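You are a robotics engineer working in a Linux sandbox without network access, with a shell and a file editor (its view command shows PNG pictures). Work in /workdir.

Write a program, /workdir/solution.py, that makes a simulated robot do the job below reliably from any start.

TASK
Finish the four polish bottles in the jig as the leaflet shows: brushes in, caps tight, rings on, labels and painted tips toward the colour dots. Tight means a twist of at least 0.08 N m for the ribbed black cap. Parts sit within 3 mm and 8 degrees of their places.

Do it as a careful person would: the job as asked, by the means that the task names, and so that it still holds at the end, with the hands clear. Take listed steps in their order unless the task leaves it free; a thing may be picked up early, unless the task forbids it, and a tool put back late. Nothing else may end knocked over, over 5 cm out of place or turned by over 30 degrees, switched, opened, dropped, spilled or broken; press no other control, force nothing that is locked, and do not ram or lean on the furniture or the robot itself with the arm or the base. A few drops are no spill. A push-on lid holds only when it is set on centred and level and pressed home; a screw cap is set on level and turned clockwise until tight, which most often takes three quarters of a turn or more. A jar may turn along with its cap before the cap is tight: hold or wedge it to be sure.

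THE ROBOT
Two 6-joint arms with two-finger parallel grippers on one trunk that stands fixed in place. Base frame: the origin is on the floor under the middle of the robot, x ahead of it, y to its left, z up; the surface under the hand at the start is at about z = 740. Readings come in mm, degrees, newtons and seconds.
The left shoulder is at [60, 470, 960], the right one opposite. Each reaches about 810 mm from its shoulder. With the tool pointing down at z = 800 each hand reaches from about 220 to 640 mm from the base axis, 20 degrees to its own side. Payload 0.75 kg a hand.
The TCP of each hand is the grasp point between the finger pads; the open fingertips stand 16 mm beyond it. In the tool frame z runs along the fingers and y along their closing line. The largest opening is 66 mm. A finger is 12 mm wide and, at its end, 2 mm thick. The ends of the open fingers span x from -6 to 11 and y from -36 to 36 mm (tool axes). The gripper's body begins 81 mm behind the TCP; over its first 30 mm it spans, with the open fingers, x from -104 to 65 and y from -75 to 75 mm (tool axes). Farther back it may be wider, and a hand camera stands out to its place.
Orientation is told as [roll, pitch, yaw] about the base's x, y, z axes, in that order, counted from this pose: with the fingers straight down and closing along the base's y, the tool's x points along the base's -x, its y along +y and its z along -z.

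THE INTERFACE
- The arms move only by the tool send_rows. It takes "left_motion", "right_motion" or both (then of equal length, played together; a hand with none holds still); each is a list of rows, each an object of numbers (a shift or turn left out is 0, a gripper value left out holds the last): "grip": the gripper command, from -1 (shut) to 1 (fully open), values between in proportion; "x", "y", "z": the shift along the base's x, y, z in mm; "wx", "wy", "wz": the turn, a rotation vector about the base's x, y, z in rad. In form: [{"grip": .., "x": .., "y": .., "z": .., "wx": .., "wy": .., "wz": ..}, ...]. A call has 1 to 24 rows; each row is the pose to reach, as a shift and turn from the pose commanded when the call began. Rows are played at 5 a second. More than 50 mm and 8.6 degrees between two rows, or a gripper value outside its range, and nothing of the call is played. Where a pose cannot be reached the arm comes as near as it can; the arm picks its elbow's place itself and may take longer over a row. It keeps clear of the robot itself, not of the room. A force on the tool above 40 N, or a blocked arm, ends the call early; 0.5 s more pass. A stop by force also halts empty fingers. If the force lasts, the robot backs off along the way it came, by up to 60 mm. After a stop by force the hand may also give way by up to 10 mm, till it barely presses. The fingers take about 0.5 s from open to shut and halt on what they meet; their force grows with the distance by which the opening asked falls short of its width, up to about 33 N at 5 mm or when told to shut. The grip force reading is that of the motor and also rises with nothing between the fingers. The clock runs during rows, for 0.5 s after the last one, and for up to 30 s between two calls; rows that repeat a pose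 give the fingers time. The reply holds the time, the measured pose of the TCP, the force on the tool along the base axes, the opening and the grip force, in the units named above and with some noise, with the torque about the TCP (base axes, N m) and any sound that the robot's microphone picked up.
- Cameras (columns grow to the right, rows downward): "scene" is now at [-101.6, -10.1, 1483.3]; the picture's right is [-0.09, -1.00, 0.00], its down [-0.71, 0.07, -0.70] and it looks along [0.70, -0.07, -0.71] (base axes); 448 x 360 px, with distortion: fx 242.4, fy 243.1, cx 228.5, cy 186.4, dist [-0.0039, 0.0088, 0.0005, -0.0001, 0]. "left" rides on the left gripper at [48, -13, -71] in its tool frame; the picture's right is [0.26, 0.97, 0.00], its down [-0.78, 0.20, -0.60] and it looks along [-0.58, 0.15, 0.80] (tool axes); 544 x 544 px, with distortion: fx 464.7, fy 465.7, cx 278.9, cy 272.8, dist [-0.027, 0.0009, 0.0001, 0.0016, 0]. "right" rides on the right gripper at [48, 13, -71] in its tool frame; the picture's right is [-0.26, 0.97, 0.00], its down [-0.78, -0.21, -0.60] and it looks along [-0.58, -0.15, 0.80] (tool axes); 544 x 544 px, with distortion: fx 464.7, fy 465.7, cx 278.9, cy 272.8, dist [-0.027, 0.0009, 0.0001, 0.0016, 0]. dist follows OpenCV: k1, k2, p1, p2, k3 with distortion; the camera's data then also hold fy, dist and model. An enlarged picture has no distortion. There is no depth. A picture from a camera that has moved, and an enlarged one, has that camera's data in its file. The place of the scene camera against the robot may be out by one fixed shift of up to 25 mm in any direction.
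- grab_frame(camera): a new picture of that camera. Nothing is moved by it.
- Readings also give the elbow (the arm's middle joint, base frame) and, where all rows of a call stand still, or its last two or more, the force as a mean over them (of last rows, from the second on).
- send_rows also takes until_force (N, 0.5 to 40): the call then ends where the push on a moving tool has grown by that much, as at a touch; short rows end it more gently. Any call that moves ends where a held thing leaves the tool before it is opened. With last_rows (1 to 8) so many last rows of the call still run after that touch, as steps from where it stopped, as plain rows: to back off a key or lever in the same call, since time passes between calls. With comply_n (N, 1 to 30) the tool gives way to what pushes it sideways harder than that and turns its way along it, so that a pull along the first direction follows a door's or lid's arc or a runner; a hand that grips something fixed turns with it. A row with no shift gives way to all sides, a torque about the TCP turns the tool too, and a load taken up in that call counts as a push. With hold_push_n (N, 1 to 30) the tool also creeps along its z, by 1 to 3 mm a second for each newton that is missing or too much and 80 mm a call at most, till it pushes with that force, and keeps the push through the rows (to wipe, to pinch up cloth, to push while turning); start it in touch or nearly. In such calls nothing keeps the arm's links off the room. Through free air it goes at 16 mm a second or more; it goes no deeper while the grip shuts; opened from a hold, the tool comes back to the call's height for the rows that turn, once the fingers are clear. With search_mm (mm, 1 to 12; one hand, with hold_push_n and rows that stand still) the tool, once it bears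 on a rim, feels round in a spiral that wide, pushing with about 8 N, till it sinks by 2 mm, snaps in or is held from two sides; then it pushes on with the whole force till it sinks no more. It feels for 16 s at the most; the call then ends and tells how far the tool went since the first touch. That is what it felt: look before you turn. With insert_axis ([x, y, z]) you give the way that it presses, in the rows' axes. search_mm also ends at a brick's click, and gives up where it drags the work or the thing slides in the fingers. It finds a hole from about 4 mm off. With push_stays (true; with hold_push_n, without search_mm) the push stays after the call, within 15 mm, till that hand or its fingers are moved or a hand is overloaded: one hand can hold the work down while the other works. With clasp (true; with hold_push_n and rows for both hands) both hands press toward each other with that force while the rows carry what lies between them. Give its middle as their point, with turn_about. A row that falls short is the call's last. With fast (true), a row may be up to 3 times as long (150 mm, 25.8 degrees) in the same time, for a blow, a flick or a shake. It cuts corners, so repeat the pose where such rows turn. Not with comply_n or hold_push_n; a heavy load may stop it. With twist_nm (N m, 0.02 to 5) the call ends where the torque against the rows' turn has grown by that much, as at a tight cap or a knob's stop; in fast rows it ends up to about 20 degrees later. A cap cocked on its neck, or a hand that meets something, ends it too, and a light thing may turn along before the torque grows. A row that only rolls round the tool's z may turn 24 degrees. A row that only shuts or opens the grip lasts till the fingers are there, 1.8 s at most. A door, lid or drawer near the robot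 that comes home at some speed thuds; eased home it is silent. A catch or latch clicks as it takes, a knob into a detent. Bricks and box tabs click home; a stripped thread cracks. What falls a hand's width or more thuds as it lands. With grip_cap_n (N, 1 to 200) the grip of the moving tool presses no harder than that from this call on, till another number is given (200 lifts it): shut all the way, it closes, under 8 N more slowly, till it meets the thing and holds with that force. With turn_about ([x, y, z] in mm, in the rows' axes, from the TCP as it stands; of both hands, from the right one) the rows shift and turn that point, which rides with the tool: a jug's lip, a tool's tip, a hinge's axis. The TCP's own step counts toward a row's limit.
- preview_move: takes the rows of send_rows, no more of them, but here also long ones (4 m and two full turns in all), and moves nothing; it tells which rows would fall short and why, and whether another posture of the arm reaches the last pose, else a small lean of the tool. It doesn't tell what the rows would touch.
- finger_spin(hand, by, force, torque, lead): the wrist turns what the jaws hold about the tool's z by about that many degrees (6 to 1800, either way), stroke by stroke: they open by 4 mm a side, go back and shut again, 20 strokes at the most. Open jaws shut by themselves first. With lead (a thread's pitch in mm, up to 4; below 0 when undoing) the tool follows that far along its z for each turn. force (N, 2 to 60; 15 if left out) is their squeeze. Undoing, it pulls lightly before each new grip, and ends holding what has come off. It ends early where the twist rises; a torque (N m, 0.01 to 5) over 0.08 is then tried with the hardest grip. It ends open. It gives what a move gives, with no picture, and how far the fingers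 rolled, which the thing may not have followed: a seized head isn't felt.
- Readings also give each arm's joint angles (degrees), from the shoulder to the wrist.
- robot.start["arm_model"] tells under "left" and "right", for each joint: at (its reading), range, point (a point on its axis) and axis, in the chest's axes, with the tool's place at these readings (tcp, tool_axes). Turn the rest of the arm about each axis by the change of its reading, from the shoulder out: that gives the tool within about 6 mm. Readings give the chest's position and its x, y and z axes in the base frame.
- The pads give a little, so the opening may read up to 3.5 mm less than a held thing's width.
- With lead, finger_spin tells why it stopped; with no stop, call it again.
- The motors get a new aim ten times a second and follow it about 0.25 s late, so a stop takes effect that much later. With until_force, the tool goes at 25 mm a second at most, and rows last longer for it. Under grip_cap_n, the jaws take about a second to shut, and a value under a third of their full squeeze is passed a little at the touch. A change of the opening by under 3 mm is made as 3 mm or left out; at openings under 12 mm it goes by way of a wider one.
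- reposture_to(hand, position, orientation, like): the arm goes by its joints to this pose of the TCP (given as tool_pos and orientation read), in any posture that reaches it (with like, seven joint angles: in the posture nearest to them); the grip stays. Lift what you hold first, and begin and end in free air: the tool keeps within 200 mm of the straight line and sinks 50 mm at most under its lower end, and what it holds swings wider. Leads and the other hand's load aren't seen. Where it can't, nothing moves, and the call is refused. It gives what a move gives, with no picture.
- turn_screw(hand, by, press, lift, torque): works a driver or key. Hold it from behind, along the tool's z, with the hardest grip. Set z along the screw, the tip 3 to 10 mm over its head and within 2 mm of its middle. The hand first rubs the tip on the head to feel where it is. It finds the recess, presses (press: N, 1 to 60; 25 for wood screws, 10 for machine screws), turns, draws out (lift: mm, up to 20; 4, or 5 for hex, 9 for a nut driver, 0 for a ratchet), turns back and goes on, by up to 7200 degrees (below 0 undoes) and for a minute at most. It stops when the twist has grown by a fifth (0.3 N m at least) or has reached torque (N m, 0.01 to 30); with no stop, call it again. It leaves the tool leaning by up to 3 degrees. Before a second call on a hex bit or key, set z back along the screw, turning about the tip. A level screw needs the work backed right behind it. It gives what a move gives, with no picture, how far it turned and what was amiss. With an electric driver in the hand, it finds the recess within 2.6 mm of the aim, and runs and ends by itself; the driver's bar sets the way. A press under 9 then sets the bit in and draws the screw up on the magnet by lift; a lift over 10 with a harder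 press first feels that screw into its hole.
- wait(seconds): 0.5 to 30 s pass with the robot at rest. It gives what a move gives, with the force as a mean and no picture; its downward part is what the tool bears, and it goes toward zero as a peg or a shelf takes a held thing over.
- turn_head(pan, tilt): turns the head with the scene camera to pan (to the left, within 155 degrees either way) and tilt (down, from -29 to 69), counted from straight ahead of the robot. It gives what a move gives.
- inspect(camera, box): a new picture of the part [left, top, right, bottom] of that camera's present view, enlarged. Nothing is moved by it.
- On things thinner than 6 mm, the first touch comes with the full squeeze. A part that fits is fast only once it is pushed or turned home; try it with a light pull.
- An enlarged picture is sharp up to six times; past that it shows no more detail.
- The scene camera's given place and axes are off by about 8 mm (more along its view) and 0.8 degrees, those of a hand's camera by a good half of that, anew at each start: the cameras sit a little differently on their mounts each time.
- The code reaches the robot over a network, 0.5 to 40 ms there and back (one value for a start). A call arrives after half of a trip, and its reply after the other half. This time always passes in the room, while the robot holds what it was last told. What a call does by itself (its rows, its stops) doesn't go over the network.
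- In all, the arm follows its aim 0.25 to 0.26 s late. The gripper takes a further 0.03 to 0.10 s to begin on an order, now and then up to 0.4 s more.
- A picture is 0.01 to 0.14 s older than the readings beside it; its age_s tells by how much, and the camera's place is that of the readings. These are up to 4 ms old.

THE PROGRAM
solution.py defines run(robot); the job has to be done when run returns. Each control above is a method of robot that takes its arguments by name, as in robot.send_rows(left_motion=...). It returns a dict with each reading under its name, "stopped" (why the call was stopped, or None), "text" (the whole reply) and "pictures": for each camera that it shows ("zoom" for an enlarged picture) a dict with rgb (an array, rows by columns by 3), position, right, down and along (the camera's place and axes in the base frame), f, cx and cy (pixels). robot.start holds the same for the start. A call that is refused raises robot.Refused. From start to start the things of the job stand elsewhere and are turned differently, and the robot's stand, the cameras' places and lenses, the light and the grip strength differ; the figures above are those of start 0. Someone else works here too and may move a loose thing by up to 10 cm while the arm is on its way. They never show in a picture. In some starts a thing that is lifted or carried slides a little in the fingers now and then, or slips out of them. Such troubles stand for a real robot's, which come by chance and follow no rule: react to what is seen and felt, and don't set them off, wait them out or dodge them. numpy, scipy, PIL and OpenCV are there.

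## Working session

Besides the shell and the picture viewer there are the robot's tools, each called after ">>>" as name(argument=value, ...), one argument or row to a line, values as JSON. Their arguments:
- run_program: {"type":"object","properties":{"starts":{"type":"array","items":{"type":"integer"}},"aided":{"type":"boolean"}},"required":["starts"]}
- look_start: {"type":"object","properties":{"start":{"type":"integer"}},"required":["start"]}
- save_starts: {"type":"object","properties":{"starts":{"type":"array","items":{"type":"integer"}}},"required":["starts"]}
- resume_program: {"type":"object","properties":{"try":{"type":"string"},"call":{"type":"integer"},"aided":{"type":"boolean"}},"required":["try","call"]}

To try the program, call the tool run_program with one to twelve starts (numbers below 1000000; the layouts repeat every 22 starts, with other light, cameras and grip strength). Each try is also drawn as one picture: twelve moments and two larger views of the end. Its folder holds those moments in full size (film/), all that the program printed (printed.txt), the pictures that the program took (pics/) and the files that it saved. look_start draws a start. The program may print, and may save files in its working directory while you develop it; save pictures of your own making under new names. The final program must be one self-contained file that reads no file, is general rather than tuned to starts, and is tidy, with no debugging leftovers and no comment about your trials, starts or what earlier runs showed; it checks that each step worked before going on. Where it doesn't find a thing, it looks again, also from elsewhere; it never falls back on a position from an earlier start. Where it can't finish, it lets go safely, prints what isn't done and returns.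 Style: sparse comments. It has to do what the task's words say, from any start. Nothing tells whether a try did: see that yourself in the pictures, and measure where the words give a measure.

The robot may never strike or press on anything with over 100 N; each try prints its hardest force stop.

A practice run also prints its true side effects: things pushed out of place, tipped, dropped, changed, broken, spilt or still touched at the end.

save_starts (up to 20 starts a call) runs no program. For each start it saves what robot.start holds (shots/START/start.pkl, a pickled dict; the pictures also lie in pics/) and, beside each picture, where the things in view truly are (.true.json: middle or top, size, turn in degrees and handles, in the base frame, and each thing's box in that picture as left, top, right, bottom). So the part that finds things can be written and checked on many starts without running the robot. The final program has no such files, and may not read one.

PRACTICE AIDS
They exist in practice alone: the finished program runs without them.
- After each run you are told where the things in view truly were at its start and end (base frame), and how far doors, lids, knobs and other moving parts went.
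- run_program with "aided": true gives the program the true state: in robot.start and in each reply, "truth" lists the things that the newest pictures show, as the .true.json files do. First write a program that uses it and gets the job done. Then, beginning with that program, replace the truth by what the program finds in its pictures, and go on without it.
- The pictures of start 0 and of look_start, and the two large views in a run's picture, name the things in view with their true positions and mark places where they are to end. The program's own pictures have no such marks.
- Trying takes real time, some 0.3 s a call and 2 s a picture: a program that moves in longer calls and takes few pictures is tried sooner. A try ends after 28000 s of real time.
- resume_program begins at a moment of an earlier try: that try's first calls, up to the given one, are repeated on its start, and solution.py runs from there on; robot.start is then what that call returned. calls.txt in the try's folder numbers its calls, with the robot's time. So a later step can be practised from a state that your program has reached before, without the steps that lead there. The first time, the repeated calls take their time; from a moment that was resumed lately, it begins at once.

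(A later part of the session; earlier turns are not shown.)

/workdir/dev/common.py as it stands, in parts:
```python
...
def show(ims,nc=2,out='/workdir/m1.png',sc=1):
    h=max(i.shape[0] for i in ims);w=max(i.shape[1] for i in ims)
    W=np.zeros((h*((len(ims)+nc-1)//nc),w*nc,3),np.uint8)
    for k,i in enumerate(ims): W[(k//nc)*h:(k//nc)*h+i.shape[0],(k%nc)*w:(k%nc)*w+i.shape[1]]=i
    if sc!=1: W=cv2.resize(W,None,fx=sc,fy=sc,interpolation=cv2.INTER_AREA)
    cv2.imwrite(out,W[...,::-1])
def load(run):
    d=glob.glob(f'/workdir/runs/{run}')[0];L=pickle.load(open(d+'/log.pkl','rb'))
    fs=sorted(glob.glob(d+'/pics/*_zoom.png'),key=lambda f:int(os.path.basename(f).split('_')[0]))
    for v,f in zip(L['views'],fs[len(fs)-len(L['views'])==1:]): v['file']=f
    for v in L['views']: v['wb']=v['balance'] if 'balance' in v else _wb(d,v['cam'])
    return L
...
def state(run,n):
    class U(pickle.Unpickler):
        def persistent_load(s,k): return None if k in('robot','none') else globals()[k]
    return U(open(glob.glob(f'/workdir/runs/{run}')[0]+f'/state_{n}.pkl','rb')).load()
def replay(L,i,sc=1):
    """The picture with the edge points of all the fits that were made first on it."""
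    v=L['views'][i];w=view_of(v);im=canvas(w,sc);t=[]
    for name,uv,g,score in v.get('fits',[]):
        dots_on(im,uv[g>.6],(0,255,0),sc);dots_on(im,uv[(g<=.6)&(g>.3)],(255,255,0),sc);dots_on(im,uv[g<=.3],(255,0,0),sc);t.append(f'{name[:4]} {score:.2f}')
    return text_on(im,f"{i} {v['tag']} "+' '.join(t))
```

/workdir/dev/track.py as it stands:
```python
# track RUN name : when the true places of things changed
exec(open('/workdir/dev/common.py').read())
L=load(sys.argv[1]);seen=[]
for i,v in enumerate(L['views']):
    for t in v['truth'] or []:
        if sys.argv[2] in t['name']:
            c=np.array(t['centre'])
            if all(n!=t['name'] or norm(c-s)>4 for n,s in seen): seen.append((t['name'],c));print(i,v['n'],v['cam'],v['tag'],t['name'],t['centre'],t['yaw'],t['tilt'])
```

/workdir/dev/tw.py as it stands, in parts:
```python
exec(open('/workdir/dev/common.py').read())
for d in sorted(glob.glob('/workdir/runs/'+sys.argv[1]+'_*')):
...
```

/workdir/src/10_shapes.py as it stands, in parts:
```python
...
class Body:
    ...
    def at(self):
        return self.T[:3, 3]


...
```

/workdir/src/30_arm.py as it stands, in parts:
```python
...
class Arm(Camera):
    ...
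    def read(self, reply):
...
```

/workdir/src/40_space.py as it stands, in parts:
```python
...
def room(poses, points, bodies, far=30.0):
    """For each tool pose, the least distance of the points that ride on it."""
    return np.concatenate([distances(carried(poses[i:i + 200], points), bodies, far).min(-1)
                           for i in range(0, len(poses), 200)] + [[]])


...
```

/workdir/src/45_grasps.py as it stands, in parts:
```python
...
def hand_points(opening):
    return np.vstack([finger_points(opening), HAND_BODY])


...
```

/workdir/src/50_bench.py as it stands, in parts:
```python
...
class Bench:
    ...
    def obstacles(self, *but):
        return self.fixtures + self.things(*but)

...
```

```bash
cd /workdir; N=22 ./sm 035; N=22 W=200 ./ln 035_start18 30 200 | grep -v "pull\|find_jig"; python3 dev/track.py 035_start18 ribbed | head -12; ./lg 035 "plan whi|load tilt" | cut -c1-130
```

```text
## 035_start0 picks 22 pulls 2 rocks 6/15 twists 0.28/108 0.31/107 0.25/107 0.36/107  heights 37.1 31.4 38.4 30.7 38.3 31.1 37.0 31.5 
[105 212s v33] sight_load 0.82 n116 [ 0.3 0. 5.2 0.1 0.7 -0.3] SLID 
[206 394s v49] TROUBLE advance ['bottle', 2] the bottle cannot be put there with this grasp
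[653 1092s v94] TROUBLE advance ['cap', 1] the cap has moved
[662 1109s v98] TROUBLE advance ['cap', 2] the cap is not where it was seen
[997 1530s v125] survey missing [('cap', 'black', 1)]
[1349 2047s v162] sight_load 0.77 n85 [-1.7 -0.1 -0.5 -3.7 -0.6 5.6] SLID 
[1417 2138s v164] END real 970 cpu 74
## 035_start18 picks 16 pulls 4 rocks 7/13 twists 0.36/107 0.28/106 0.35/107  heights 38.7 31.5 38.0 30.9 38.2 31.9 
[139 260s v43] TROUBLE secure [] the cap has moved
[139 260s v43] == secure [] real 119
[1000 1587s v116] TROUBLE advance ['cap', 3] the cap is not where it was seen
[1011 1602s v124] TROUBLE advance ['cap', 3] no way to grasp the cap
[1014 1609s v126] TROUBLE advance ['cap', 3] no way to grasp the cap
[1174 1874s v161] END real 853 cpu 90
## 035_start2 picks 20 pulls 3 rocks 3/11 twists 0.32/108 0.29/107 0.29/106 0.33/107  heights 44.1 31.5 38.3 31.2 38.2 31.5 38.6 32.3 
[1254 1887s v119] TROUBLE advance ['ring', 2] the ring has moved
[1262 1902s v123] TROUBLE advance ['ring', 2] the ring is not where it was seen
[1350 2042s v140] END real 924 cpu 63
## 035_start4 picks 21 pulls 4 rocks 5/9 twists 0.19/107 0.20/106 0.18/107 0.20/107  heights 37.8 31.2 37.3 31.7 38.6 31.1 38.9 31.3 
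[141 252s v38] == secure [] real 115
[1305 1947s v135] TROUBLE advance ['ring', 3] the ring does not sit right
[1338 1993s v140] END real 902 cpu 68
[30 72s v13] find_boards (644.1,353.2,748.0) yaw -178 tilt 0.0 | (637.8,-198.2,748.0) yaw -0 tilt 0.0 racked 4
[40 85s v22] survey missing []
[40 85s v22] == prepare [] real 49
[67 129s v26] settle 3 [ 1.2 1.5 1.3 0.4 -0.2 -0.1]
[105 187s v32] settle 1 [-0.5 1.3 0.9 0.2 -0.2 -0.1]
[130 234s v40] == bring_jig [] real 108
[135 246s v42] locate bla-cap (525.7,-121.7,758.7) yaw -79 tilt 120.0 views 2 oriented True [([518.0, -121.0, 757.0], 118.0, 120)]
[135 246s v42] plan bla-cap right final False cost 8.9 w 19.8 open 36 tilt 31/15 to (320.0,-265.0,749.9) yaw -36 tilt 90.0
[139 260s v43] TROUBLE secure [] the cap has moved
[139 260s v43] == secure [] real 119
[150 286s v48] locate pin-bottle (637.7,441.0,769.5) yaw 135 tilt 16.8 views 3 oriented True [([630.0, 441.0, 768.0], 135.0, 17)]
[150 286s v48] plan pin-bottle left final True cost 2.6 w 28.0 open 44 tilt 32/18 to (289.1,-111.3,773.0) yaw 80 tilt 0.0
[160 308s v49] pick pin-bottle (637.7,440.7,769.2) yaw 135 tilt 16.8 opening 27.4 held [0.23 0. 0.58]
0 3 scene overlook ribbed black cap [518.0, -121.0, 757.0] 118.0 120
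0 3 scene overlook ribbed black cap [564.0, -251.0, 758.0] 156.0 90
0 3 scene overlook ribbed black cap [465.0, -244.0, 750.0] -159.0 90
42 139 right pick ribbed black cap [619.0, -5.0, 750.0] 55.0 90
42 139 right pick ribbed black cap [566.0, -247.0, 758.0] 117.0 90
97 510 right take_aim ribbed black cap [240.0, -110.0, 876.0] 95.0 1
98 537 right tighten ribbed black cap [283.0, -112.0, 811.0] 95.0 0
99 652 right watch ribbed black cap [283.0, -111.0, 803.0] 93.0 0
103 666 right take_aim ribbed black cap [294.0, -19.0, 844.0] -20.0 1
104 693 right tighten ribbed black cap [296.0, -40.0, 811.0] -21.0 0
105 805 right watch ribbed black cap [296.0, -40.0, 803.0] -22.0 0
## 035_start0
[292 546s v62] plan whi-brush right final True cost 2.4 w 9.0 open 25 tilt 18/18 to (298.2,119.6,784.4) yaw 32 tilt 0.0
[335 616s v67] plan whi-brush right final True cost 0.7 w 9.0 open 25 tilt 0/0 to (317.8,50.1,784.4) yaw 32 tilt 0.0
[381 698s v73] plan whi-brush right final True cost 0.9 w 9.0 open 25 tilt 9/9 to (338.4,-18.9,784.4) yaw -103 tilt 0.0
[421 759s v78] plan whi-brush right final True cost 5.0 w 9.0 open 25 tilt 27/27 to (359.7,-87.7,784.4) yaw -88 tilt 0.0
## 035_start18
[338 646s v74] plan whi-brush right final True cost 0.3 w 9.0 open 25 tilt 0/0 to (289.6,-110.9,784.4) yaw 35 tilt 0.0
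[376 704s v79] plan whi-brush right final True cost 1.7 w 9.0 open 25 tilt 9/9 to (302.0,-40.5,784.4) yaw -115 tilt 0.0
[416 767s v84] plan whi-brush right final True cost 4.6 w 9.0 open 25 tilt 27/27 to (314.1,30.8,784.4) yaw 35 tilt 0.0
[451 832s v89] plan whi-brush right final True cost 10.3 w 9.0 open 25 tilt 54/54 to (327.6,102.5,784.4) yaw 65 tilt 0.0
## 035_start2
[289 527s v56] plan whi-brush right final True cost 0.1 w 9.0 open 25 tilt 0/0 to (369.7,-104.4,784.4) yaw 20 tilt 0.0
[327 584s v61] plan whi-brush right final True cost 0.1 w 9.0 open 25 tilt 0/0 to (345.4,-36.9,784.4) yaw 35 tilt 0.0
[363 637s v66] plan whi-brush right final True cost 1.0 w 9.0 open 25 tilt 9/9 to (320.8,30.9,784.4) yaw 35 tilt 0.0
[402 705s v72] plan whi-brush right final True cost 4.4 w 9.0 open 25 tilt 27/27 to (295.5,98.5,784.4) yaw 35 tilt 0.0
## 035_start4
[331 584s v67] plan whi-brush right final True cost 2.9 w 9.0 open 25 tilt 18/18 to (374.7,92.6,784.4) yaw 30 tilt 0.0
[369 648s v72] plan whi-brush right final True cost 0.5 w 9.0 open 25 tilt 0/0 to (356.9,21.4,784.4) yaw 30 tilt 0.0
[410 719s v78] plan whi-brush right final True cost 0.7 w 9.0 open 25 tilt 9/9 to (337.1,-47.7,784.4) yaw -120 tilt 0.0
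[446 774s v83] plan whi-brush right final True cost 5.1 w 9.0 open 25 tilt 27/27 to (318.6,-116.1,784.4) yaw -90 tilt 0.0
```

```bash
cd /workdir && cat > /tmp/a.py <<'E'
exec(open('/workdir/dev/common.py').read())
L=load('035_start18');B=state('035_start18',130)
for n,a,r in L['moves']:
    if 131<=n<=139: print(n,{k:np.round(list(v.values()),1).tolist() for k,v in a.items()},r['right_tool_pos'],r['right_contact_force'],r['right_opening'],r['t'])
v=L['views'][42];T=v['tool'];print(T.round(2),v['opening'])
for b in B.obstacles():
    d=room(T[None],hand_points(v['opening']),[b])[0]
    if d<29: print(b.shape.name,b.at.round(),d.round(1))
for i in (41,42,43): print([(t['name'][:12],t['centre']) for t in L['views'][i]['truth'] if 'brush' in t['name']])
show([replay(L,i,.8) for i in (40,41,42)],3)
E
python3 /tmp/a.py
```

```text
131 {'right_motion': [185.7, -54.9, -26.1, 0.7, 0.6, -1.6, 1.0]} [438.7, -153.1, 854.2] [-6.8, -4.8, 1.0] 66.1 238.9
133 {'right_motion': [120.8, 0.8, 24.3, 0.3, 1.1, -1.6, 1.0]} [562.1, -151.5, 877.9] [-10.4, -3.3, 1.0] 66.1 245.0
134 {'right_motion': [8.0, -5.3, 3.1, 0.0, 0.1, -0.1, 1.0]} [570.0, -156.3, 879.6] [-15.4, -5.7, 0.3] 66.1 246.5
136 {'right_motion': [-49.6, 29.7, -58.2, -0.2, -0.7, 1.9, 1.0]} [522.3, -131.7, 823.7] [-10.1, -6.2, 1.5] 66.1 253.7
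137 {'right_motion': [-22.0, 30.6, 6.1, -0.6, 0.1, 2.0, 1.0]} [500.8, -100.6, 828.5] [-9.8, -11.9, 0.7] 66.1 259.0
138 {'right_motion': [-1.4, -0.3, -28.3, -0.0, 0.0, 0.0, 1.0]} [501.9, -100.8, 803.2] [-1.1, -1.7, 2.2] 66.1 260.4
[[  0.34  -0.88   0.34 506.19]
 [ -0.79  -0.46  -0.39 -96.23]
 [  0.5   -0.14  -0.85 802.87]
 [  0.     0.     0.     1.  ]] 66.1
[('bottle brush', [527.0, -159.0, 778.0]), ('bottle brush', [593.0, -159.0, 778.0]), ('bottle brush', [659.0, -159.0, 778.0]), ('bottle brush', [725.0, -159.0, 778.0])]
[('bottle brush', [532.0, -157.0, 778.0]), ('bottle brush', [598.0, -158.0, 778.0]), ('bottle brush', [664.0, -158.0, 778.0]), ('bottle brush', [730.0, -159.0, 778.0])]
[('bottle brush', [532.0, -157.0, 778.0]), ('bottle brush', [598.0, -158.0, 778.0]), ('bottle brush', [664.0, -158.0, 778.0]), ('bottle brush', [730.0, -159.0, 778.0])]
```

View /workdir/m1.png

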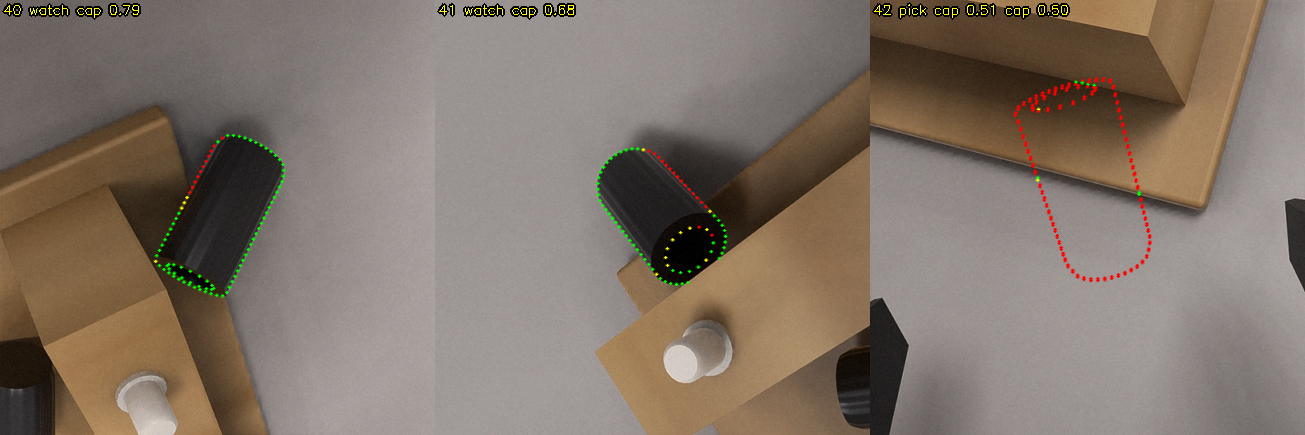

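```bash
cd /workdir && ls && wc -l src/*.py && cat src/40_space.py
```

```text
build.py
dev
layouts.txt
lg
ln
m1.png
m2.png
mont.py
pics
runs
shots
sm
solution.py
src
start0
vw
   175 src/00_base.py
   184 src/10_shapes.py
   237 src/20_vision.py
   252 src/25_find.py
   288 src/30_arm.py
    89 src/40_space.py
   229 src/45_grasps.py
   328 src/50_bench.py
   506 src/60_job.py
  2288 total


# ---------------------------------------------------------------- free space

def fixture(*spans):
    return Body(Shape("fixture", [Solid(block(*spans))]), np.eye(4))


STAND = fixture((-200, 188), (-700, 700), (700, 838))
CLUTTER = fixture((200, 800), (-500, 520), (700, 802))


def distances(points, bodies, far=30.0, floor=TABLE):
    """How far each point is from the table and the bodies, counted up to a limit."""
    cloud = points.reshape(-1, 3)
    d = np.minimum(cloud[:, 2] - floor, far)
    x, y, z = np.ascontiguousarray(cloud.T)
    for body in bodies:
        for solid in body.shape.solids:
            corners = apply(body.T, solid.points)
            low, high = corners.min(0) - far, corners.max(0) + far
            near = np.flatnonzero((z < high[2]) & (x > low[0]) & (x < high[0]) & (y > low[1]) & (y < high[1]))
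            if len(near):
                d[near] = np.minimum(d[near], solid.distance(apply(inv(body.T), cloud[near])))
    return d.reshape(points.shape[:-1])


def carried(poses, points):
    return points @ np.swapaxes(poses[..., :3, :3], -1, -2) + poses[..., None, :3, 3]


def room(poses, points, bodies, far=30.0):
    """For each tool pose, the least distance of the points that ride on it."""
    return np.concatenate([distances(carried(poses[i:i + 200], points), bodies, far).min(-1)
                           for i in range(0, len(poses), 200)] + [[]])


def poses_from(places, axes):
    T = np.zeros(np.broadcast_shapes(places.shape[:-1], axes.shape[:-2]) + (4, 4))
    T[..., :3, :3], T[..., :3, 3], T[..., 3, 3] = axes, places, 1
    return T


def raised(arm, q, height):
    """Joint angles with the tool that much higher, drawn in as far as the reach asks."""
    T = arm.tool(q)
    inward = -unit((T[:3, 3] - HAND * T[:3, 2] - arm.shoulder) * (1, 1, 0))
    for pull in (0, 4, 10, 20, 40):
        up = arm.joints(shifted(T, Z * height + inward * pull))
        if within_limits(up):
            return up
    return q - np.degrees(height / 550) * np.eye(6)[1]


def route(arm, goal, points, bodies, margin=22.0):
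    """Corners of a low but clear path to the joint angles."""
    ends = room(np.array([arm.tool(), arm.tool(goal)]), points, bodies)
    heights = sorted(itertools.product((0, 25, 55, 90, 140), repeat=2), key=lambda h: max(h) + sum(h))
    best = (-np.inf, None)
    for first, second in heights:
        corners = np.array([arm.q, raised(arm, arm.q, first), raised(arm, goal, second), goal])
        legs = [np.linspace(a, b, int(np.abs(b - a).max() / 2) + 2) for a, b in zip(corners, corners[1:])]
        poses = np.array([arm.tool(q) for q in np.vstack(legs)])
        run = np.r_[0, np.cumsum(norm(np.diff(poses[:, :3, 3], axis=0)))]
        wanted = np.minimum(np.minimum(ends[0] - 2 + 0.2 * run, ends[1] - 2 + 0.2 * (run[-1] - run)), margin)
        upright = np.r_[np.ones(len(legs[0])), np.zeros(len(legs[1])), np.ones(len(legs[2]))] > 0
        wanted[upright] = min(ends.min() - 2, 6)
        spare = np.min(room(poses, points, bodies) - wanted)
        if spare >= 0:
            return corners[1:]
        best = max(best, (spare, corners[1:]), key=lambda option: option[0])
    if best[0] < -12:
        raise Trouble("no clear path")
    return best[1]


POSTURES = np.array([aim(azimuth, tilt, roll) for tilt in (0, 12, 24, 36, 48, 58)
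                     for azimuth in range(0, 360, 20 if tilt else 360) for roll in range(-180, 180, 20)])


def viewpoints(arm, at, distance):
    """Joint angles, tool poses and camera places from which a point shows between the fingers."""
    mount = arm.mount()
    sight = mount[:3, :3] @ unit(np.array([0, -0.12, 1]))
    eyes = at - distance * POSTURES @ sight
    poses = poses_from(eyes - POSTURES @ mount[:3, 3], POSTURES)
    q = arm.joints(poses)
    keep = within_limits(q) & (np.abs(q[:, 3]) < 70) & (eyes[:, 2] > at[2] + 0.35 * distance)
    return q[keep], poses[keep], eyes[keep]
```

```bash
cd /workdir && cat src/30_arm.py
```

```text
# ------------------------------------------------------- cameras and arms

def picture_pose(picture):
    axes = np.array([picture[name] for name in ("right", "down", "along")], float).T
    return pose(picture["position"], Rotation.from_matrix(axes).as_matrix())


class Camera:
    """Subclasses tell where it is, given the errors found so far."""

    def __init__(self, robot, name, sigmas):
        self.robot, self.name, self.sigmas = robot, name, np.array(sigmas, float)
        self.errors, self.cov = np.zeros(len(sigmas)), np.diag(self.sigmas ** 2)
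        self.lens = robot.start["pictures"][name]
        self.size = np.array(self.lens["rgb"].shape[1::-1])
        self.balance, self.q = white_balance(self.lens["rgb"]), None

    def screens(self):
        return []

    def pixel(self, point):
        p = apply(inv(self.place(self.q)), point)
        return self.lens["f"] * p[..., :2] / np.maximum(p[..., 2:], 1) + (self.lens["cx"], self.lens["cy"])

    def look(self, at=None, span=None):
        """The whole view, or the part of it that shows a ball of that radius."""
        corner, size = np.zeros(2), self.size
        if at is not None:
            depth = max(apply(inv(self.place(self.q)), at)[2], 1)
            size = self.size * np.clip(2 * span * self.lens["f"] / depth / self.size.min(), 1 / 6, 1)
            corner = np.clip(self.pixel(at) - size / 2, 0, self.size - size)
        box = [int(v) for v in np.round(np.r_[corner, corner + size])]
        picture = self.robot.inspect(camera=self.name, box=box)["pictures"]["zoom"]
        view = View(picture["rgb"] * self.balance, picture["f"], (picture["cx"], picture["cy"]),
                    self.place(self.q), self.screens(), self.slop)
        view.camera, view.q = self, self.q
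        return view

    def doubt(self, q, about):
        """Covariance of the pose that a thing at that place seems to have."""
        J = self.jacobian(q, about)
        return J @ self.cov @ J.T + self.jitter(q, about)

    def jitter(self, q, about):
        J = np.hstack([slides(np.eye(3)), screws(np.eye(3), self.place(q)[:3, 3], about)])
        return J @ spread(0.4, 0.4, 0.4, *[self.wobble] * 3) @ J.T


class Head(Camera):
    wobble, slop = 0.02, 4.0

    def __init__(self, robot):
        super().__init__(robot, "scene", [15, 15, 15, 0.8, 0.8, 0.8])
        self.given = picture_pose(self.lens)

    def place(self, q):
        return moved(self.given, self.errors)

    def jacobian(self, q, about):
        return np.hstack([slides(np.eye(3)), screws(np.eye(3), self.place(q)[:3, 3], about)])


PAD = np.array([3.4, 0.0, 12.0])
FRICTION = np.array([0.27, 0.68, 0.42, 0.12, 0.15, 0.27])
RUN_UP = np.array([0.4, 1.2, 0.6, 1.0, 1.2, 0.8])
GIVE = np.array([0.0, 0.16, 0.15, 0.75, 0.35, 0.0])


def sag(q):
    """How far the command has to lead each joint to bear the arm's weight."""
    T, places, axes = chain(q)
    links = ((1, 0.8, places[2] / 2), (2, 0.7, (places[2] + places[3]) / 2),
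             (5, 0.9, places[3] + 90 * T[:3, 2] - 5 * T[:3, 0]))
    lean = np.cross(Z, axes)
    return GIVE * 9.81e-3 * sum(mass * np.sum((centre - places) * lean, 1) * (np.arange(6) <= last)
                                for last, mass, centre in links)


class Arm(Camera):
    """Its errors: six joint offsets, a shift of the shoulder, a step of the camera on its mount."""
    wobble, slop = 0.15, 1.5

    def __init__(self, robot, name):
        super().__init__(robot, name, [1.5, 1.5, 1.5, 3, 3, 3, 6, 6, 4, 4, 4, 4, 0.5, 0.5, 0.5])
        self.side = 1 if name == "left" else -1
        self.shoulder = np.array([60.0, 470.0 * self.side, 960.0])
        self.read(robot.start)
        self.slack, self.grip, self.sighted = np.zeros(6), 1.0, False
        self.load = self.held = None
        self.order, self.spindle = self.lead(self.q), 0 * Z
        axes = self.nominal(self.q)[:3, :3].T @ picture_pose(self.lens)[:3, :3]
        self.given = pose((48.05, -12.72 * self.side, -70.95), axes)

    def read(self, reply):
        R = Rotation.from_euler("xyz", reply[self.name + "_orientation"], degrees=True).as_matrix() @ DOWN
        q = joints_for(pose(np.array(reply[self.name + "_tool_pos"]) - self.shoulder, R))
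        told = np.array(reply[self.name + "_joint angles"])[[0, 1, 3, 4, 5, 6]]
        told = told * ((-1, 1, 1, -1, 1, -1) if self.side > 0 else 1)
        self.q = q if np.all(np.abs(q - told) < 1.5) else told
        self.opening = reply[self.name + "_opening"]
        self.force, self.twist = reply[self.name + "_contact_force"], reply[self.name + "_moment"][2]
        self.stopped = reply.get("stopped")

    def nominal(self, q):
        return shifted(chain(q)[0], self.shoulder)

    def lead(self, q):
        return self.nominal(q + sag(q) + FRICTION * self.slack)

    def tool(self, q=None):
        return shifted(self.nominal((self.q if q is None else q) + self.errors[:6]), self.errors[6:9])

    def joints(self, T):
        return joints_for(shifted(T, -self.shoulder - self.errors[6:9])) - self.errors[:6]

    def mount(self):
        return moved(self.given, self.errors[9:])

    def place(self, q):
        return self.tool(q) @ self.mount()

    def jacobian(self, q, about):
        T, places, axes = chain(q + self.errors[:6])
        return np.hstack([screws(axes, places + self.shoulder + self.errors[6:9], about), slides(np.eye(3)),
                          slides(T[:3, :3].T), screws(T[:3, :3].T, self.place(q)[:3, 3], about)])

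    def screens(self):
        return [Body(fingers(self.opening), self.tool())]

    def dropped(self):
        return self.load is not None and self.opening < 3

    def play(self, orders, grips=None, **options):
        """Sends commanded poses, split up as far as the limits on rows ask."""
        rows, last = [], self.order
        for i, order in enumerate(orders):
            step = gap(order, last)
            count = int(max(norm(step[:3]) / 48, norm(step[3:]) / 8.3)) + 1
            rows += [(moved(last, step * k / count), self.grip if grips is None else grips[i])
                     for k in range(1, count + 1)]
            last = order
        for first in range(0, len(rows), 24):
            batch = rows[first:first + 24]
            steps = [gap(order, self.order) * np.r_[1, 1, 1, [np.pi / 180] * 3] for order, _ in batch]
            motion = [dict(zip(("x", "y", "z", "wx", "wy", "wz", "grip"), map(float, (*step, grip))))
                      for step, (_, grip) in zip(steps, batch)]
            try:
                self.read(self.robot.send_rows(**{self.name + "_motion": motion}, **options))
            except self.robot.Refused as refusal:
                raise Trouble(f"a move was refused: {refusal}")
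            self.order, self.grip = batch[-1]
            if self.stopped:
                self.slack = np.zeros(6)
                self.order, self.spindle = self.lead(self.q), 0.1 * Z
                return False
        return True

    def anchor(self):
        """Reckons the commanded pose anew after a free move. The spindle averages what such moves tell of its z axis."""
        order = self.lead(self.q)
        self.order, self.spindle = order, 0.95 * order[:3, :3].T @ self.order[:3, :3] @ self.spindle + Z

    def follow(self, path, free=True, hold=1, **options):
        """Runs through joint angles, leading each joint by its friction and its sag."""
        orders, last = [], self.q
        for q in path:
            slack = np.where(np.abs(q - last) > 0.02, np.sign(q - last), self.slack)
            reverses, self.slack = any(slack[:3] != self.slack[:3]), slack
            orders += [self.lead(last)] * (reverses and not orders) + [self.lead(q)]
            last = q
        done = self.play(orders + orders[-1:] * hold, **options)
        if self.dropped():
            raise Trouble(f"the {self.load.kind} has slipped out")
        if free and done:
            self.anchor()
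        return done

    def line(self, T, pace=8.0, **options):
        """Moves the tool straight to a pose, by that many millimetres a row."""
        start = self.tool()
        step = gap(T, start)
        shares = np.linspace(0, 1, int(max(norm(step[:3]) / pace, norm(step[3:]) / 5)) + 2)[1:]
        path = self.joints(np.array([moved(start, step * share) for share in shares]))
        path = path[np.isfinite(path).all(1)]
        if len(path) < 0.6 * len(shares):
            raise Trouble("out of reach")
        return self.follow(path, **options)

    def miss(self, T, point=PAD):
        return gap(T, self.tool(), apply(self.tool(), point))

    def push(self):
        """By how many millimetres the command lies lower than the last free move has needed."""
        return self.lead(self.q)[2, 3] - self.order[2, 3]

    def nudge(self, step, point=PAD, rows=1):
        about = apply(self.order, point)
        return self.play([moved(self.order, step * (k + 1) / rows, about) for k in range(rows)])

    def roll(self, by, pace=8.0, sink=0.0, **options):
        """Turns the last joint alone; clockwise from above for a hand that points down."""
        step = np.r_[-Z * sink, self.order[:3, :3] @ unit(self.spindle) * by]
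        count = int(abs(by) / pace + 0.99)
        return self.play([moved(self.order, step * (k + 1) / count) for k in range(count)], **options)

    def settle(self, T, point=PAD, onward=-Z, within=0.6, tries=5):
        """Runs up to a pose, each joint from the side on which it will go on, till friction leaves little miss."""
        trend = self.joints(shifted(T, onward * 15)) - self.joints(T)
        self.slack, mark = np.where(trend < -0.05, -1.0, 1.0), T
        for count in range(tries):
            q = self.joints(mark)
            if not np.isfinite(q).all():
                raise Trouble("out of reach")
            path = [q - self.slack * (RUN_UP + 2 * FRICTION)] * 2 + [q - self.slack * RUN_UP * k for k in (0.6, 0.3, 0, 0)]
            if not self.play([self.lead(q) for q in path]):
                raise Trouble("the hand met something")
            miss = self.miss(T, point)
            if norm(np.cross(miss[:3], onward)) < within * (1 + 0.15 * count) and norm(miss[:3]) < 2.5:
                break
            mark = moved(mark, miss * (0.6, 0.6, 0.6, 0.3, 0.3, 0.3), apply(mark, point))
        self.anchor()

    def sweep(self, *corners, pace=40.0):
        """Joint angles along a path through the corners, easing in and out."""
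        corners = np.array([self.q, *corners])
        lengths = np.max(np.abs(np.diff(corners, axis=0)) * (10, 10, 7, 5, 5, 5), 1) + 1e-6
        run = np.r_[0, np.cumsum(lengths)]
        count = int(run[-1] / pace + 2)
        pace_of = np.minimum(1, np.minimum(np.arange(count) + 1, count - np.arange(count) - 0.6) / 2.5)
        at = np.cumsum(pace_of) / pace_of.sum() * run[-1]
        return np.stack([np.interp(at, run, corners[:, j]) for j in range(6)], 1)

    def set_opening(self, opening, hold=3, **options):
        self.play([self.order] * (1 + hold), [np.clip(opening / 33 - 1, -1, 1)] * (1 + hold), **options)


class Calibration:
    """Finds the errors of arms and cameras from pictures of the fingers and of flat things."""

    def __init__(self, cameras):
        self.cameras, self.sightings, self.places, self.marks = cameras, [], [], {}

    def mark(self, body):
        """From now on the body counts as a landmark that lies at a new place."""
        self.marks[body] = len(self.places)
        self.places.append(body.T)

    def add(self, view, fit, body=None):
        """Takes in a fit of a landmark or, with none given, of the fingers."""
        rough = 0.8 if fit.shape.name == "board" else 0.15
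        cov = np.linalg.inv(fit.info + np.eye(6) * 1e-4) + spread(rough, rough, rough, 0.1, 0.1, 0.1)
        seen = inv(view.T) @ fit.T
        self.sightings.append((view.camera, view.q, seen, cov, self.marks.get(body)))
        self.solve()
        view.renew()
        fit.T = view.T @ seen
        if body:
            body.T = self.places[self.marks[body]]

    def solve(self):
        ends = np.cumsum([0] + [len(camera.errors) for camera in self.cameras])
        spans = {camera: slice(a, b) for camera, a, b in zip(self.cameras, ends, ends[1:])}
        sigmas = np.concatenate([camera.sigmas for camera in self.cameras] + [[1e3] * 3] * len(self.places))
        level = np.eye(6)[:, [0, 1, 5]]
        for _ in range(3):
            H = np.diag(sigmas ** -2.0)
            g = H @ np.concatenate([camera.errors for camera in self.cameras] + [np.zeros(3)] * len(self.places))
            for camera, q, seen, cov, index in self.sightings:
                seen = camera.place(q) @ seen
                about = seen[:3, 3]
                J = np.zeros((6, len(sigmas)))
                J[:, spans[camera]] = camera.jacobian(q, about)
                if index is None:
                    J[:, spans[camera]][:, :9] = 0
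                    miss = -gap(camera.tool(q), seen)
                else:
                    J[:, ends[-1] + 3 * index:][:, :3] = -level
                    miss, cov = -gap(self.places[index], seen), cov + camera.jitter(q, about)
                W = np.linalg.inv(cov)
                W /= np.sqrt(1 + miss @ W @ miss / 12)
                H += J.T @ W @ J
                g += J.T @ W @ miss
            step = -np.linalg.solve(H, g)
            for camera, span in spans.items():
                camera.errors, camera.cov = camera.errors + step[span], np.linalg.inv(H[span, span])
            self.places = [moved(T, level @ d) for T, d in zip(self.places, step[ends[-1]:].reshape(-1, 3))]
```

```bash
cd /workdir && cat src/50_bench.py
```

```text
# -------------------------------------------------------- looking and moving

class Part(Body):
    """A thing to be placed. It is oriented once its label or its open end is known."""

    def __init__(self, shape, T):
        super().__init__(shape, T)
        self.kind, self.colour = shape.name, shape.tone
        self.located, self.oriented = False, self.kind in ("ring", "brush")
        self.slot, self.done, self.tries, self.grasped, self.views = None, False, 0, 0, []

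    @property
    def racked(self):
        return self.kind == "brush" and self.slot is None and self.T[2, 2] > 0.9


AREA = Shape("area", [Solid(lathe((120, 0), (120, 10)))])


def shape_of(kind, slot):
    return {"bottle": bottle(COLOURS[slot]), "ring": ring(COLOURS[slot]), "cap": CAP, "brush": BRUSH}[kind]


class Bench:
    """The robot, what it knows of the things on the table, and how it gets about."""

    def __init__(self, robot):
        self.robot = robot
        self.head = Head(robot)
        self.arms = self.left, self.right = Arm(robot, "left"), Arm(robot, "right")
        self.calibration = Calibration([self.head, *self.arms])
        self.jig, self.boards, self.parts, self.fixtures = None, [], [], [STAND]
        self.limits = np.array([(200, -450), (790, 540)], float)
        self.random, self.lost, self.trouble, self.disproved = np.random.default_rng(0), None, None, []

    def supports(self):
        return self.boards + [self.jig] * (self.jig is not None)

    def things(self, *but):
        held = [arm.load for arm in self.arms]
        return [body for body in self.supports() + self.parts if body not in (*but, *held)]

    def obstacles(self, *but):
        return self.fixtures + self.things(*but)

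    def nearer(self, at):
        return min(self.arms, key=lambda arm: norm(at - arm.shoulder))

    # ---- moving

    def riders(self, arm):
        """Points of the hand and its load."""
        load = [apply(arm.held, arm.load.shape.surface)] if arm.load else []
        return np.vstack([hand_points(arm.opening), *load])

    def travel(self, arm, q, hold):
        bodies = self.obstacles() + [CLUTTER] * (arm.load is None)
        if not arm.follow(arm.sweep(*route(arm, q, self.riders(arm), bodies)), hold=hold):
            raise Trouble(f"the {arm.name} arm was stopped: {arm.stopped}")

    def go(self, arm, q, hold=2):
        self.park(self.right if arm is self.left else self.left, 330)
        self.travel(arm, q, hold)

    def park(self, arm, unless_beyond=np.inf):
        T = pose((300, 450 * arm.side, 930), aim(-10 * arm.side))
        if arm.tool()[1, 3] * arm.side < unless_beyond and norm(arm.miss(T)) > 30:
            self.travel(arm, arm.joints(T), 0)

    def overlook(self, at, span):
        """A picture by the scene camera with the arms out of the way."""
        for arm in self.arms:
            self.park(arm)
        return self.head.look(np.array(at, float), span)

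    def watch(self, arm, body, earlier=(), wanted=None, distances=(170, 220, 280)):
        """Looks at a thing from a new side, if possible from one of the wanted directions."""
        q, poses, eyes = (np.concatenate(column) for column in
                          zip(*[viewpoints(arm, body.at, distance) for distance in distances]))
        toward = unit(eyes - body.at)
        cost = np.abs(angle(toward, Z) - 42) / 25 + norm(eyes - body.at) / 200 + norm(q - arm.q) / 250
        cost += 0.3 * self.random.random(len(cost))
        for view in earlier:
            cost += 2 * ramp(angle(toward, view.eye - body.at), 55, 10)
        if wanted is not None:
            cost += 3 * ramp((toward @ wanted.T).max(1), 0.6, 0.2)
        order = np.argsort(cost)[:600]
        order = order[room(poses[order], hand_points(66), self.obstacles() + [CLUTTER], 15) > 12][:60]
        if not len(order):
            raise Trouble(f"no view of the {body.shape.name}")
        points = apply(body.T, body.shape.surface[::7])
        best = min(order, key=lambda i: cost[i] + 4 * hidden(eyes[i], points, self.things(body)).mean())
        if arm.opening < 60:
            arm.set_opening(66, 1)
        self.go(arm, q[best])
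        return arm.look(body.at, body.shape.radius + 35)

    def scan(self, at):
        return self.watch(self.nearer(at), Body(AREA, pose(at)), distances=(300,))

    # ---- landmarks

    def find_jig(self, near=None):
        """Looks for the jig with the scene camera and, failing that, with the hands' cameras."""
        places = [near] * (near is not None) + [(520, 40), (350, 0), (520, 200), (520, -150)]
        last = self.jig.T if self.jig else None
        filled = [part.slot for part in self.parts if part.kind == "bottle" and part.slot is not None]
        for count, at in enumerate(places + [(260, 0), (260, -150), (260, 150), (420, 0)] * bool(self.jig)):
            at = np.r_[at, JIG_TOP]
            view = self.overlook(at, 190) if count < len(places) else self.scan(at)
            for T in [spot_jig(view)] + [last, spot_jig(view, filled=filled)] * bool(filled):
                if T is not None:
                    self.jig = self.jig or Body(JIG, T)
                    self.put_jig(T)
                    self.calibration.mark(self.jig)
                    if self.sight_jig(self.head.look(self.jig.at, 165) if count < len(places) else view, learn=True):
                        return
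            if last is not None:
                self.put_jig(last)
        raise Trouble("the jig is not in sight")

    def put_jig(self, T):
        self.jig.T = flat(*T[:2, 3], JIG_TOP, heading(T[:3, 0]))
        for part in self.parts:
            if part.slot is not None:
                part.T = self.jig.T @ part.seat

    def sight_jig(self, view, hiding=(), learn=False):
        """The fit of the jig in a picture, or None. It goes into the calibration or else into the jig's pose."""
        cov = view.camera.doubt(view.q, self.jig.at) + spread(6, 6, 1.5, 0.1, 0.1, 2)
        others = self.things(self.jig) + list(hiding)
        fit = max((Fit([view], JIG, self.jig.T, cov, others, reach, start) for start, reach in
                   ((spot_jig(view, self.jig.T, cov), 2.5), (None, 6))), key=lambda fit: fit.score)
        if fit.score < (0.6 if fit.count >= 40 else 0.75) or fit.count < 20:
            return None
        if learn:
            self.calibration.add(view, fit, self.jig)
        self.put_jig(self.jig.T if learn else fit.T)
        return fit

    def sight_fingers(self, view):
        """Finds how the camera sits on the hand from where the fingers show."""
        arm = view.camera
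        screens, view.screens = view.screens, []
        fit = max((Fit([view], screens[0].shape, arm.tool(), spread(6, 6, 6, 0.5, 0.5, 0.5), (), 3.5, arm.tool() @ pose(d))
                   for d in grid(*[(-6, 0, 6)] * 3)), key=lambda fit: fit.score)
        view.screens = screens
        if fit.score > 0.88:
            self.calibration.add(view, fit)
            arm.sighted = True

    def calibrate(self, arm, count):
        """Looks at the jig, each time from where the arm's pose is least certain."""
        if arm.opening < 60:
            arm.set_opening(66, 1)
        for _ in range(2 * count + 1):
            options = []
            for along, distance in ((-50, 170), (50, 170), (0, 240)):
                at = apply(self.jig.T, (along, 0, 0))
                q, poses, eyes = viewpoints(arm, at, distance)
                across = np.abs(poses[:, :3, 1] @ self.jig.T[:3, 0])
                keep = np.flatnonzero((across < 0.75) & (eyes[:, 2] > at[2] + 0.55 * distance))
                keep = self.random.permutation(keep)[:60]
                keep = keep[room(poses[keep], hand_points(66), self.obstacles() + [CLUTTER]) > 28]
                options += [(np.linalg.slogdet(arm.doubt(q[i], at))[1] - norm(q[i] - arm.q) / 150, q[i]) for i in keep]
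            if not options:
                break
            self.go(arm, max(options, key=lambda option: option[0])[1])
            view = arm.look()
            if not arm.sighted:
                self.sight_fingers(view)
            count -= bool(self.sight_jig(view, learn=True))
            if count == 0:
                return
        raise Trouble(f"the {arm.name} hand gets no good view of the jig")

    def find_board(self, shape, side):
        last = next((board for board in self.boards if board.shape is shape), None)
        if last:
            fit = Fit([self.overlook(last.at, 160)], shape, last.T, spread(4, 4, 2, 0.3, 0.3, 1), [self.jig], 3)
            if fit.score > 0.45 and norm(gap(fit.T, last.T)) < 8:
                return last
        for at, span in (((580, 290 * side), 200), ((520, 250 * side), 260), ((640, 330 * side), 260)):
            fit = spot_board(self.overlook((*at, TABLE), span), shape, [self.jig], last)
            if fit:
                view = self.head.look(fit.T[:3, 3], 160)
                fit = Fit([view], shape, fit.T, spread(8, 8, 4, 0.5, 0.5, 2), [self.jig], 5)
                board = Body(shape, flat(*fit.T[:2, 3], TABLE + 8, heading(fit.T[:3, 0])))
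                self.calibration.mark(board)
                self.calibration.add(view, fit, board)
                return board
        if not last:
            raise Trouble("a board is not in sight")
        return last

    def find_boards(self):
        """Finds the two boards and, from them, the leaflet behind and the other job at the side."""
        self.boards = [self.find_board(BOTTLE_BOARD, 1), self.find_board(BRUSH_BOARD, -1)]
        rack = self.boards[1]
        self.parts = [part for part in self.parts if not part.racked]
        self.parts += [Part(BRUSH, pose(at)) for at in racked_brushes(self.head.look(rack.at, 160), rack.T)]
        if len(self.fixtures) == 1:
            back, edge = self.boards[0].at[0] + 164, self.boards[1].at[1] - 205
            leaflet = np.vstack([grid((back, 950), (-700, 700), (TABLE,)), grid((back + 130, 950), (-700, 700), (1000,))])
            self.fixtures += [Body(Shape("fixture", [Solid(leaflet)]), np.eye(4)),
                              fixture((200, 800), (-700, edge - 15), (700, 830))]
            self.limits = np.array([(120, edge), (back + 15, 560)])

    # ---- parts

    def seek(self, view, shape, most):
        """Adds things of that shape where the picture has patches of its tone that nothing known accounts for."""
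        tried, found = [], []
        thick = int(10 * view.scale(view.on_level(view.size / 2, TABLE))) if shape is CAP else 1
        tone, least, largest, span = ("black", 12, 130, 0) if shape is BRUSH else (shape.tone, 110, 5000, 24)
        for _ in range(most):
            known = [apply(body.T, solid.points) for body in self.parts for solid in body.shape.solids
                     if tone in (solid.tone, "black")]
            known += [apply(self.jig.T, mark.points) for mark in JIG.marks[1:]]
            uv, area = view.blobs(tone, 12, known, thick)
            places = view.on_level(uv, TABLE + 18)
            size = area / view.scale(places) ** 2
            inside = np.all((places[:, :2] > self.limits[0]) & (places[:, :2] < self.limits[1]), 1)
            for place in places[inside & (size > least) & (size < largest)]:
                if all(norm(place - other) > 4 for other, _ in tried):
                    tried.append((place, detect([view], shape, place, span, self.things(), self.supports())))
            fits = [fit for _, fit in tried if fit and fit.score > 0.5 and fit.count > 25
                    and all(norm(fit.T[:3, 3] - part.at) > 15 for part in self.parts + self.disproved
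                            if (part.kind, part.colour) == (shape.name, shape.tone))]
            if not fits:
                break
            found.append(Part(shape, max(fits, key=lambda fit: fit.score).T))
            self.parts.append(found[-1])
        return found

    def missing(self, kind=None):
        """Shapes of the things not yet found, with their numbers."""
        wanted = [(shape_of(kind, slot), 1) for kind in ("bottle", "ring") for slot in range(4)]
        wanted += [(CAP, 4), (BRUSH, 4)]
        counts = [(shape, count - sum((part.kind, part.colour) == (shape.name, shape.tone) for part in self.parts))
                  for shape, count in wanted]
        return [(shape, count) for shape, count in counts if count > 0 and kind in (None, shape.name)]

    def survey(self, kind=None):
        """Looks over the table till all the things, or those of one kind, are found."""
        self.find_boards()
        left, right = (board.at[:2] for board in self.boards)
        tiles = [left, right - (40, 20), (560, 30), (340, -230), (340, 270), (320, 20), (660, -260), (600, 430)]
        for at in [self.lost] * (self.lost is not None) + tiles:
            wanted = self.missing(kind)
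            view = wanted and self.overlook((*at, TABLE + 15), 165)
            for shape, count in wanted:
                self.seek(view, shape, count)
        for board, kinds in zip(self.boards, (("bottle", "ring"), ("cap",))):
            wanted = [(shape, count) for shape, count in self.missing(kind) if shape.name in kinds]
            view = wanted and self.scan(board.at)
            for shape, count in wanted:
                self.seek(view, shape, count)

    def search(self, kind):
        """Looks for things of one kind with the hands' cameras, first around the place where one was lost."""
        places = grid((230, 370, 510, 650), range(-350, 491, 140), [TABLE + 10])
        if self.lost is not None:
            places = np.vstack([np.r_[self.lost, TABLE + 10], places[np.argsort(norm(places[:, :2] - self.lost))]])
        wanted = self.missing(kind)
        for at in places:
            view = self.scan(at)
            if any([self.seek(view, shape, count) for shape, count in wanted]):
                return

    def reconsider(self, kind):
        """Looks once more, also at the places where a close look has found nothing."""
        self.disproved = []
        self.survey(kind)

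    def locate(self, part):
        """Measures a loose part from two or more sides, till its label or its open end is known."""
        arm, shape, views = self.nearer(part.at), part.shape, []
        others, signs, fit = self.things(part), np.zeros(4), None
        for _ in range(4):
            wanted = None
            if not part.oriented and fit:
                wanted = (np.array([-quarter(part.T, k)[:3, 1] for k in range(4) if signs[k] > -0.5])
                          if part.kind == "bottle" else np.outer((-1, 1), part.T[:3, 2]))
                if len(views) >= 2 and wanted[:, 2].max() < -0.5:
                    break
            views.insert(0, self.watch(arm, part, views, wanted))
            span = 8 if fit else 16
            fit = (detect_racked(views, part.at, span, self.boards[1]) if part.racked
                   else detect(views, shape, part.at, span, others, self.supports(), [part.T]))
            if not fit or fit.score < 0.4:
                fit = None
                if len(views) >= 2:
                    break
                continue
            if part.racked:
                step = fit.T[:3, 3] - part.at
                for body in [self.boards[1]] + [other for other in self.parts if other.racked]:
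                    body.T = shifted(body.T, step)
            part.T, part.oriented = fit.T, part.kind in ("ring", "brush")
            signs = self.orient(part, views, fit.poses)
            if len(views) >= 2 and part.oriented and fit.score > 0.6:
                break
        if not fit or fit.score < 0.5:
            self.parts.remove(part)
            self.disproved.append(part)
            self.lost = part.at[:2]
            raise Trouble(f"the {part.kind} is not where it was seen")
        part.located, part.views = True, views

    def orient(self, part, views, poses):
        """Turns the part's frame to where the pictures show the label or the open end."""
        others = self.things(part)
        if part.kind == "cap":
            signs = sum(bore_signs(view, T, others) for view, T in zip(views, poses))
            part.oriented = abs(signs[0] - signs[1]) > 0.6
            part.T = turned_over(part.T) if signs[1] > signs[0] + 0.1 else part.T
        elif part.kind == "bottle":
            signs = sum(label_signs(view, T, part.colour, others) for view, T in zip(views, poses))
            best, second = np.sort(signs)[:-3:-1]
            part.oriented = best - second > 0.6 and best > -0.3
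            if part.oriented:
                part.T = quarter(part.T, signs.argmax())
        else:
            return None
        return signs
```

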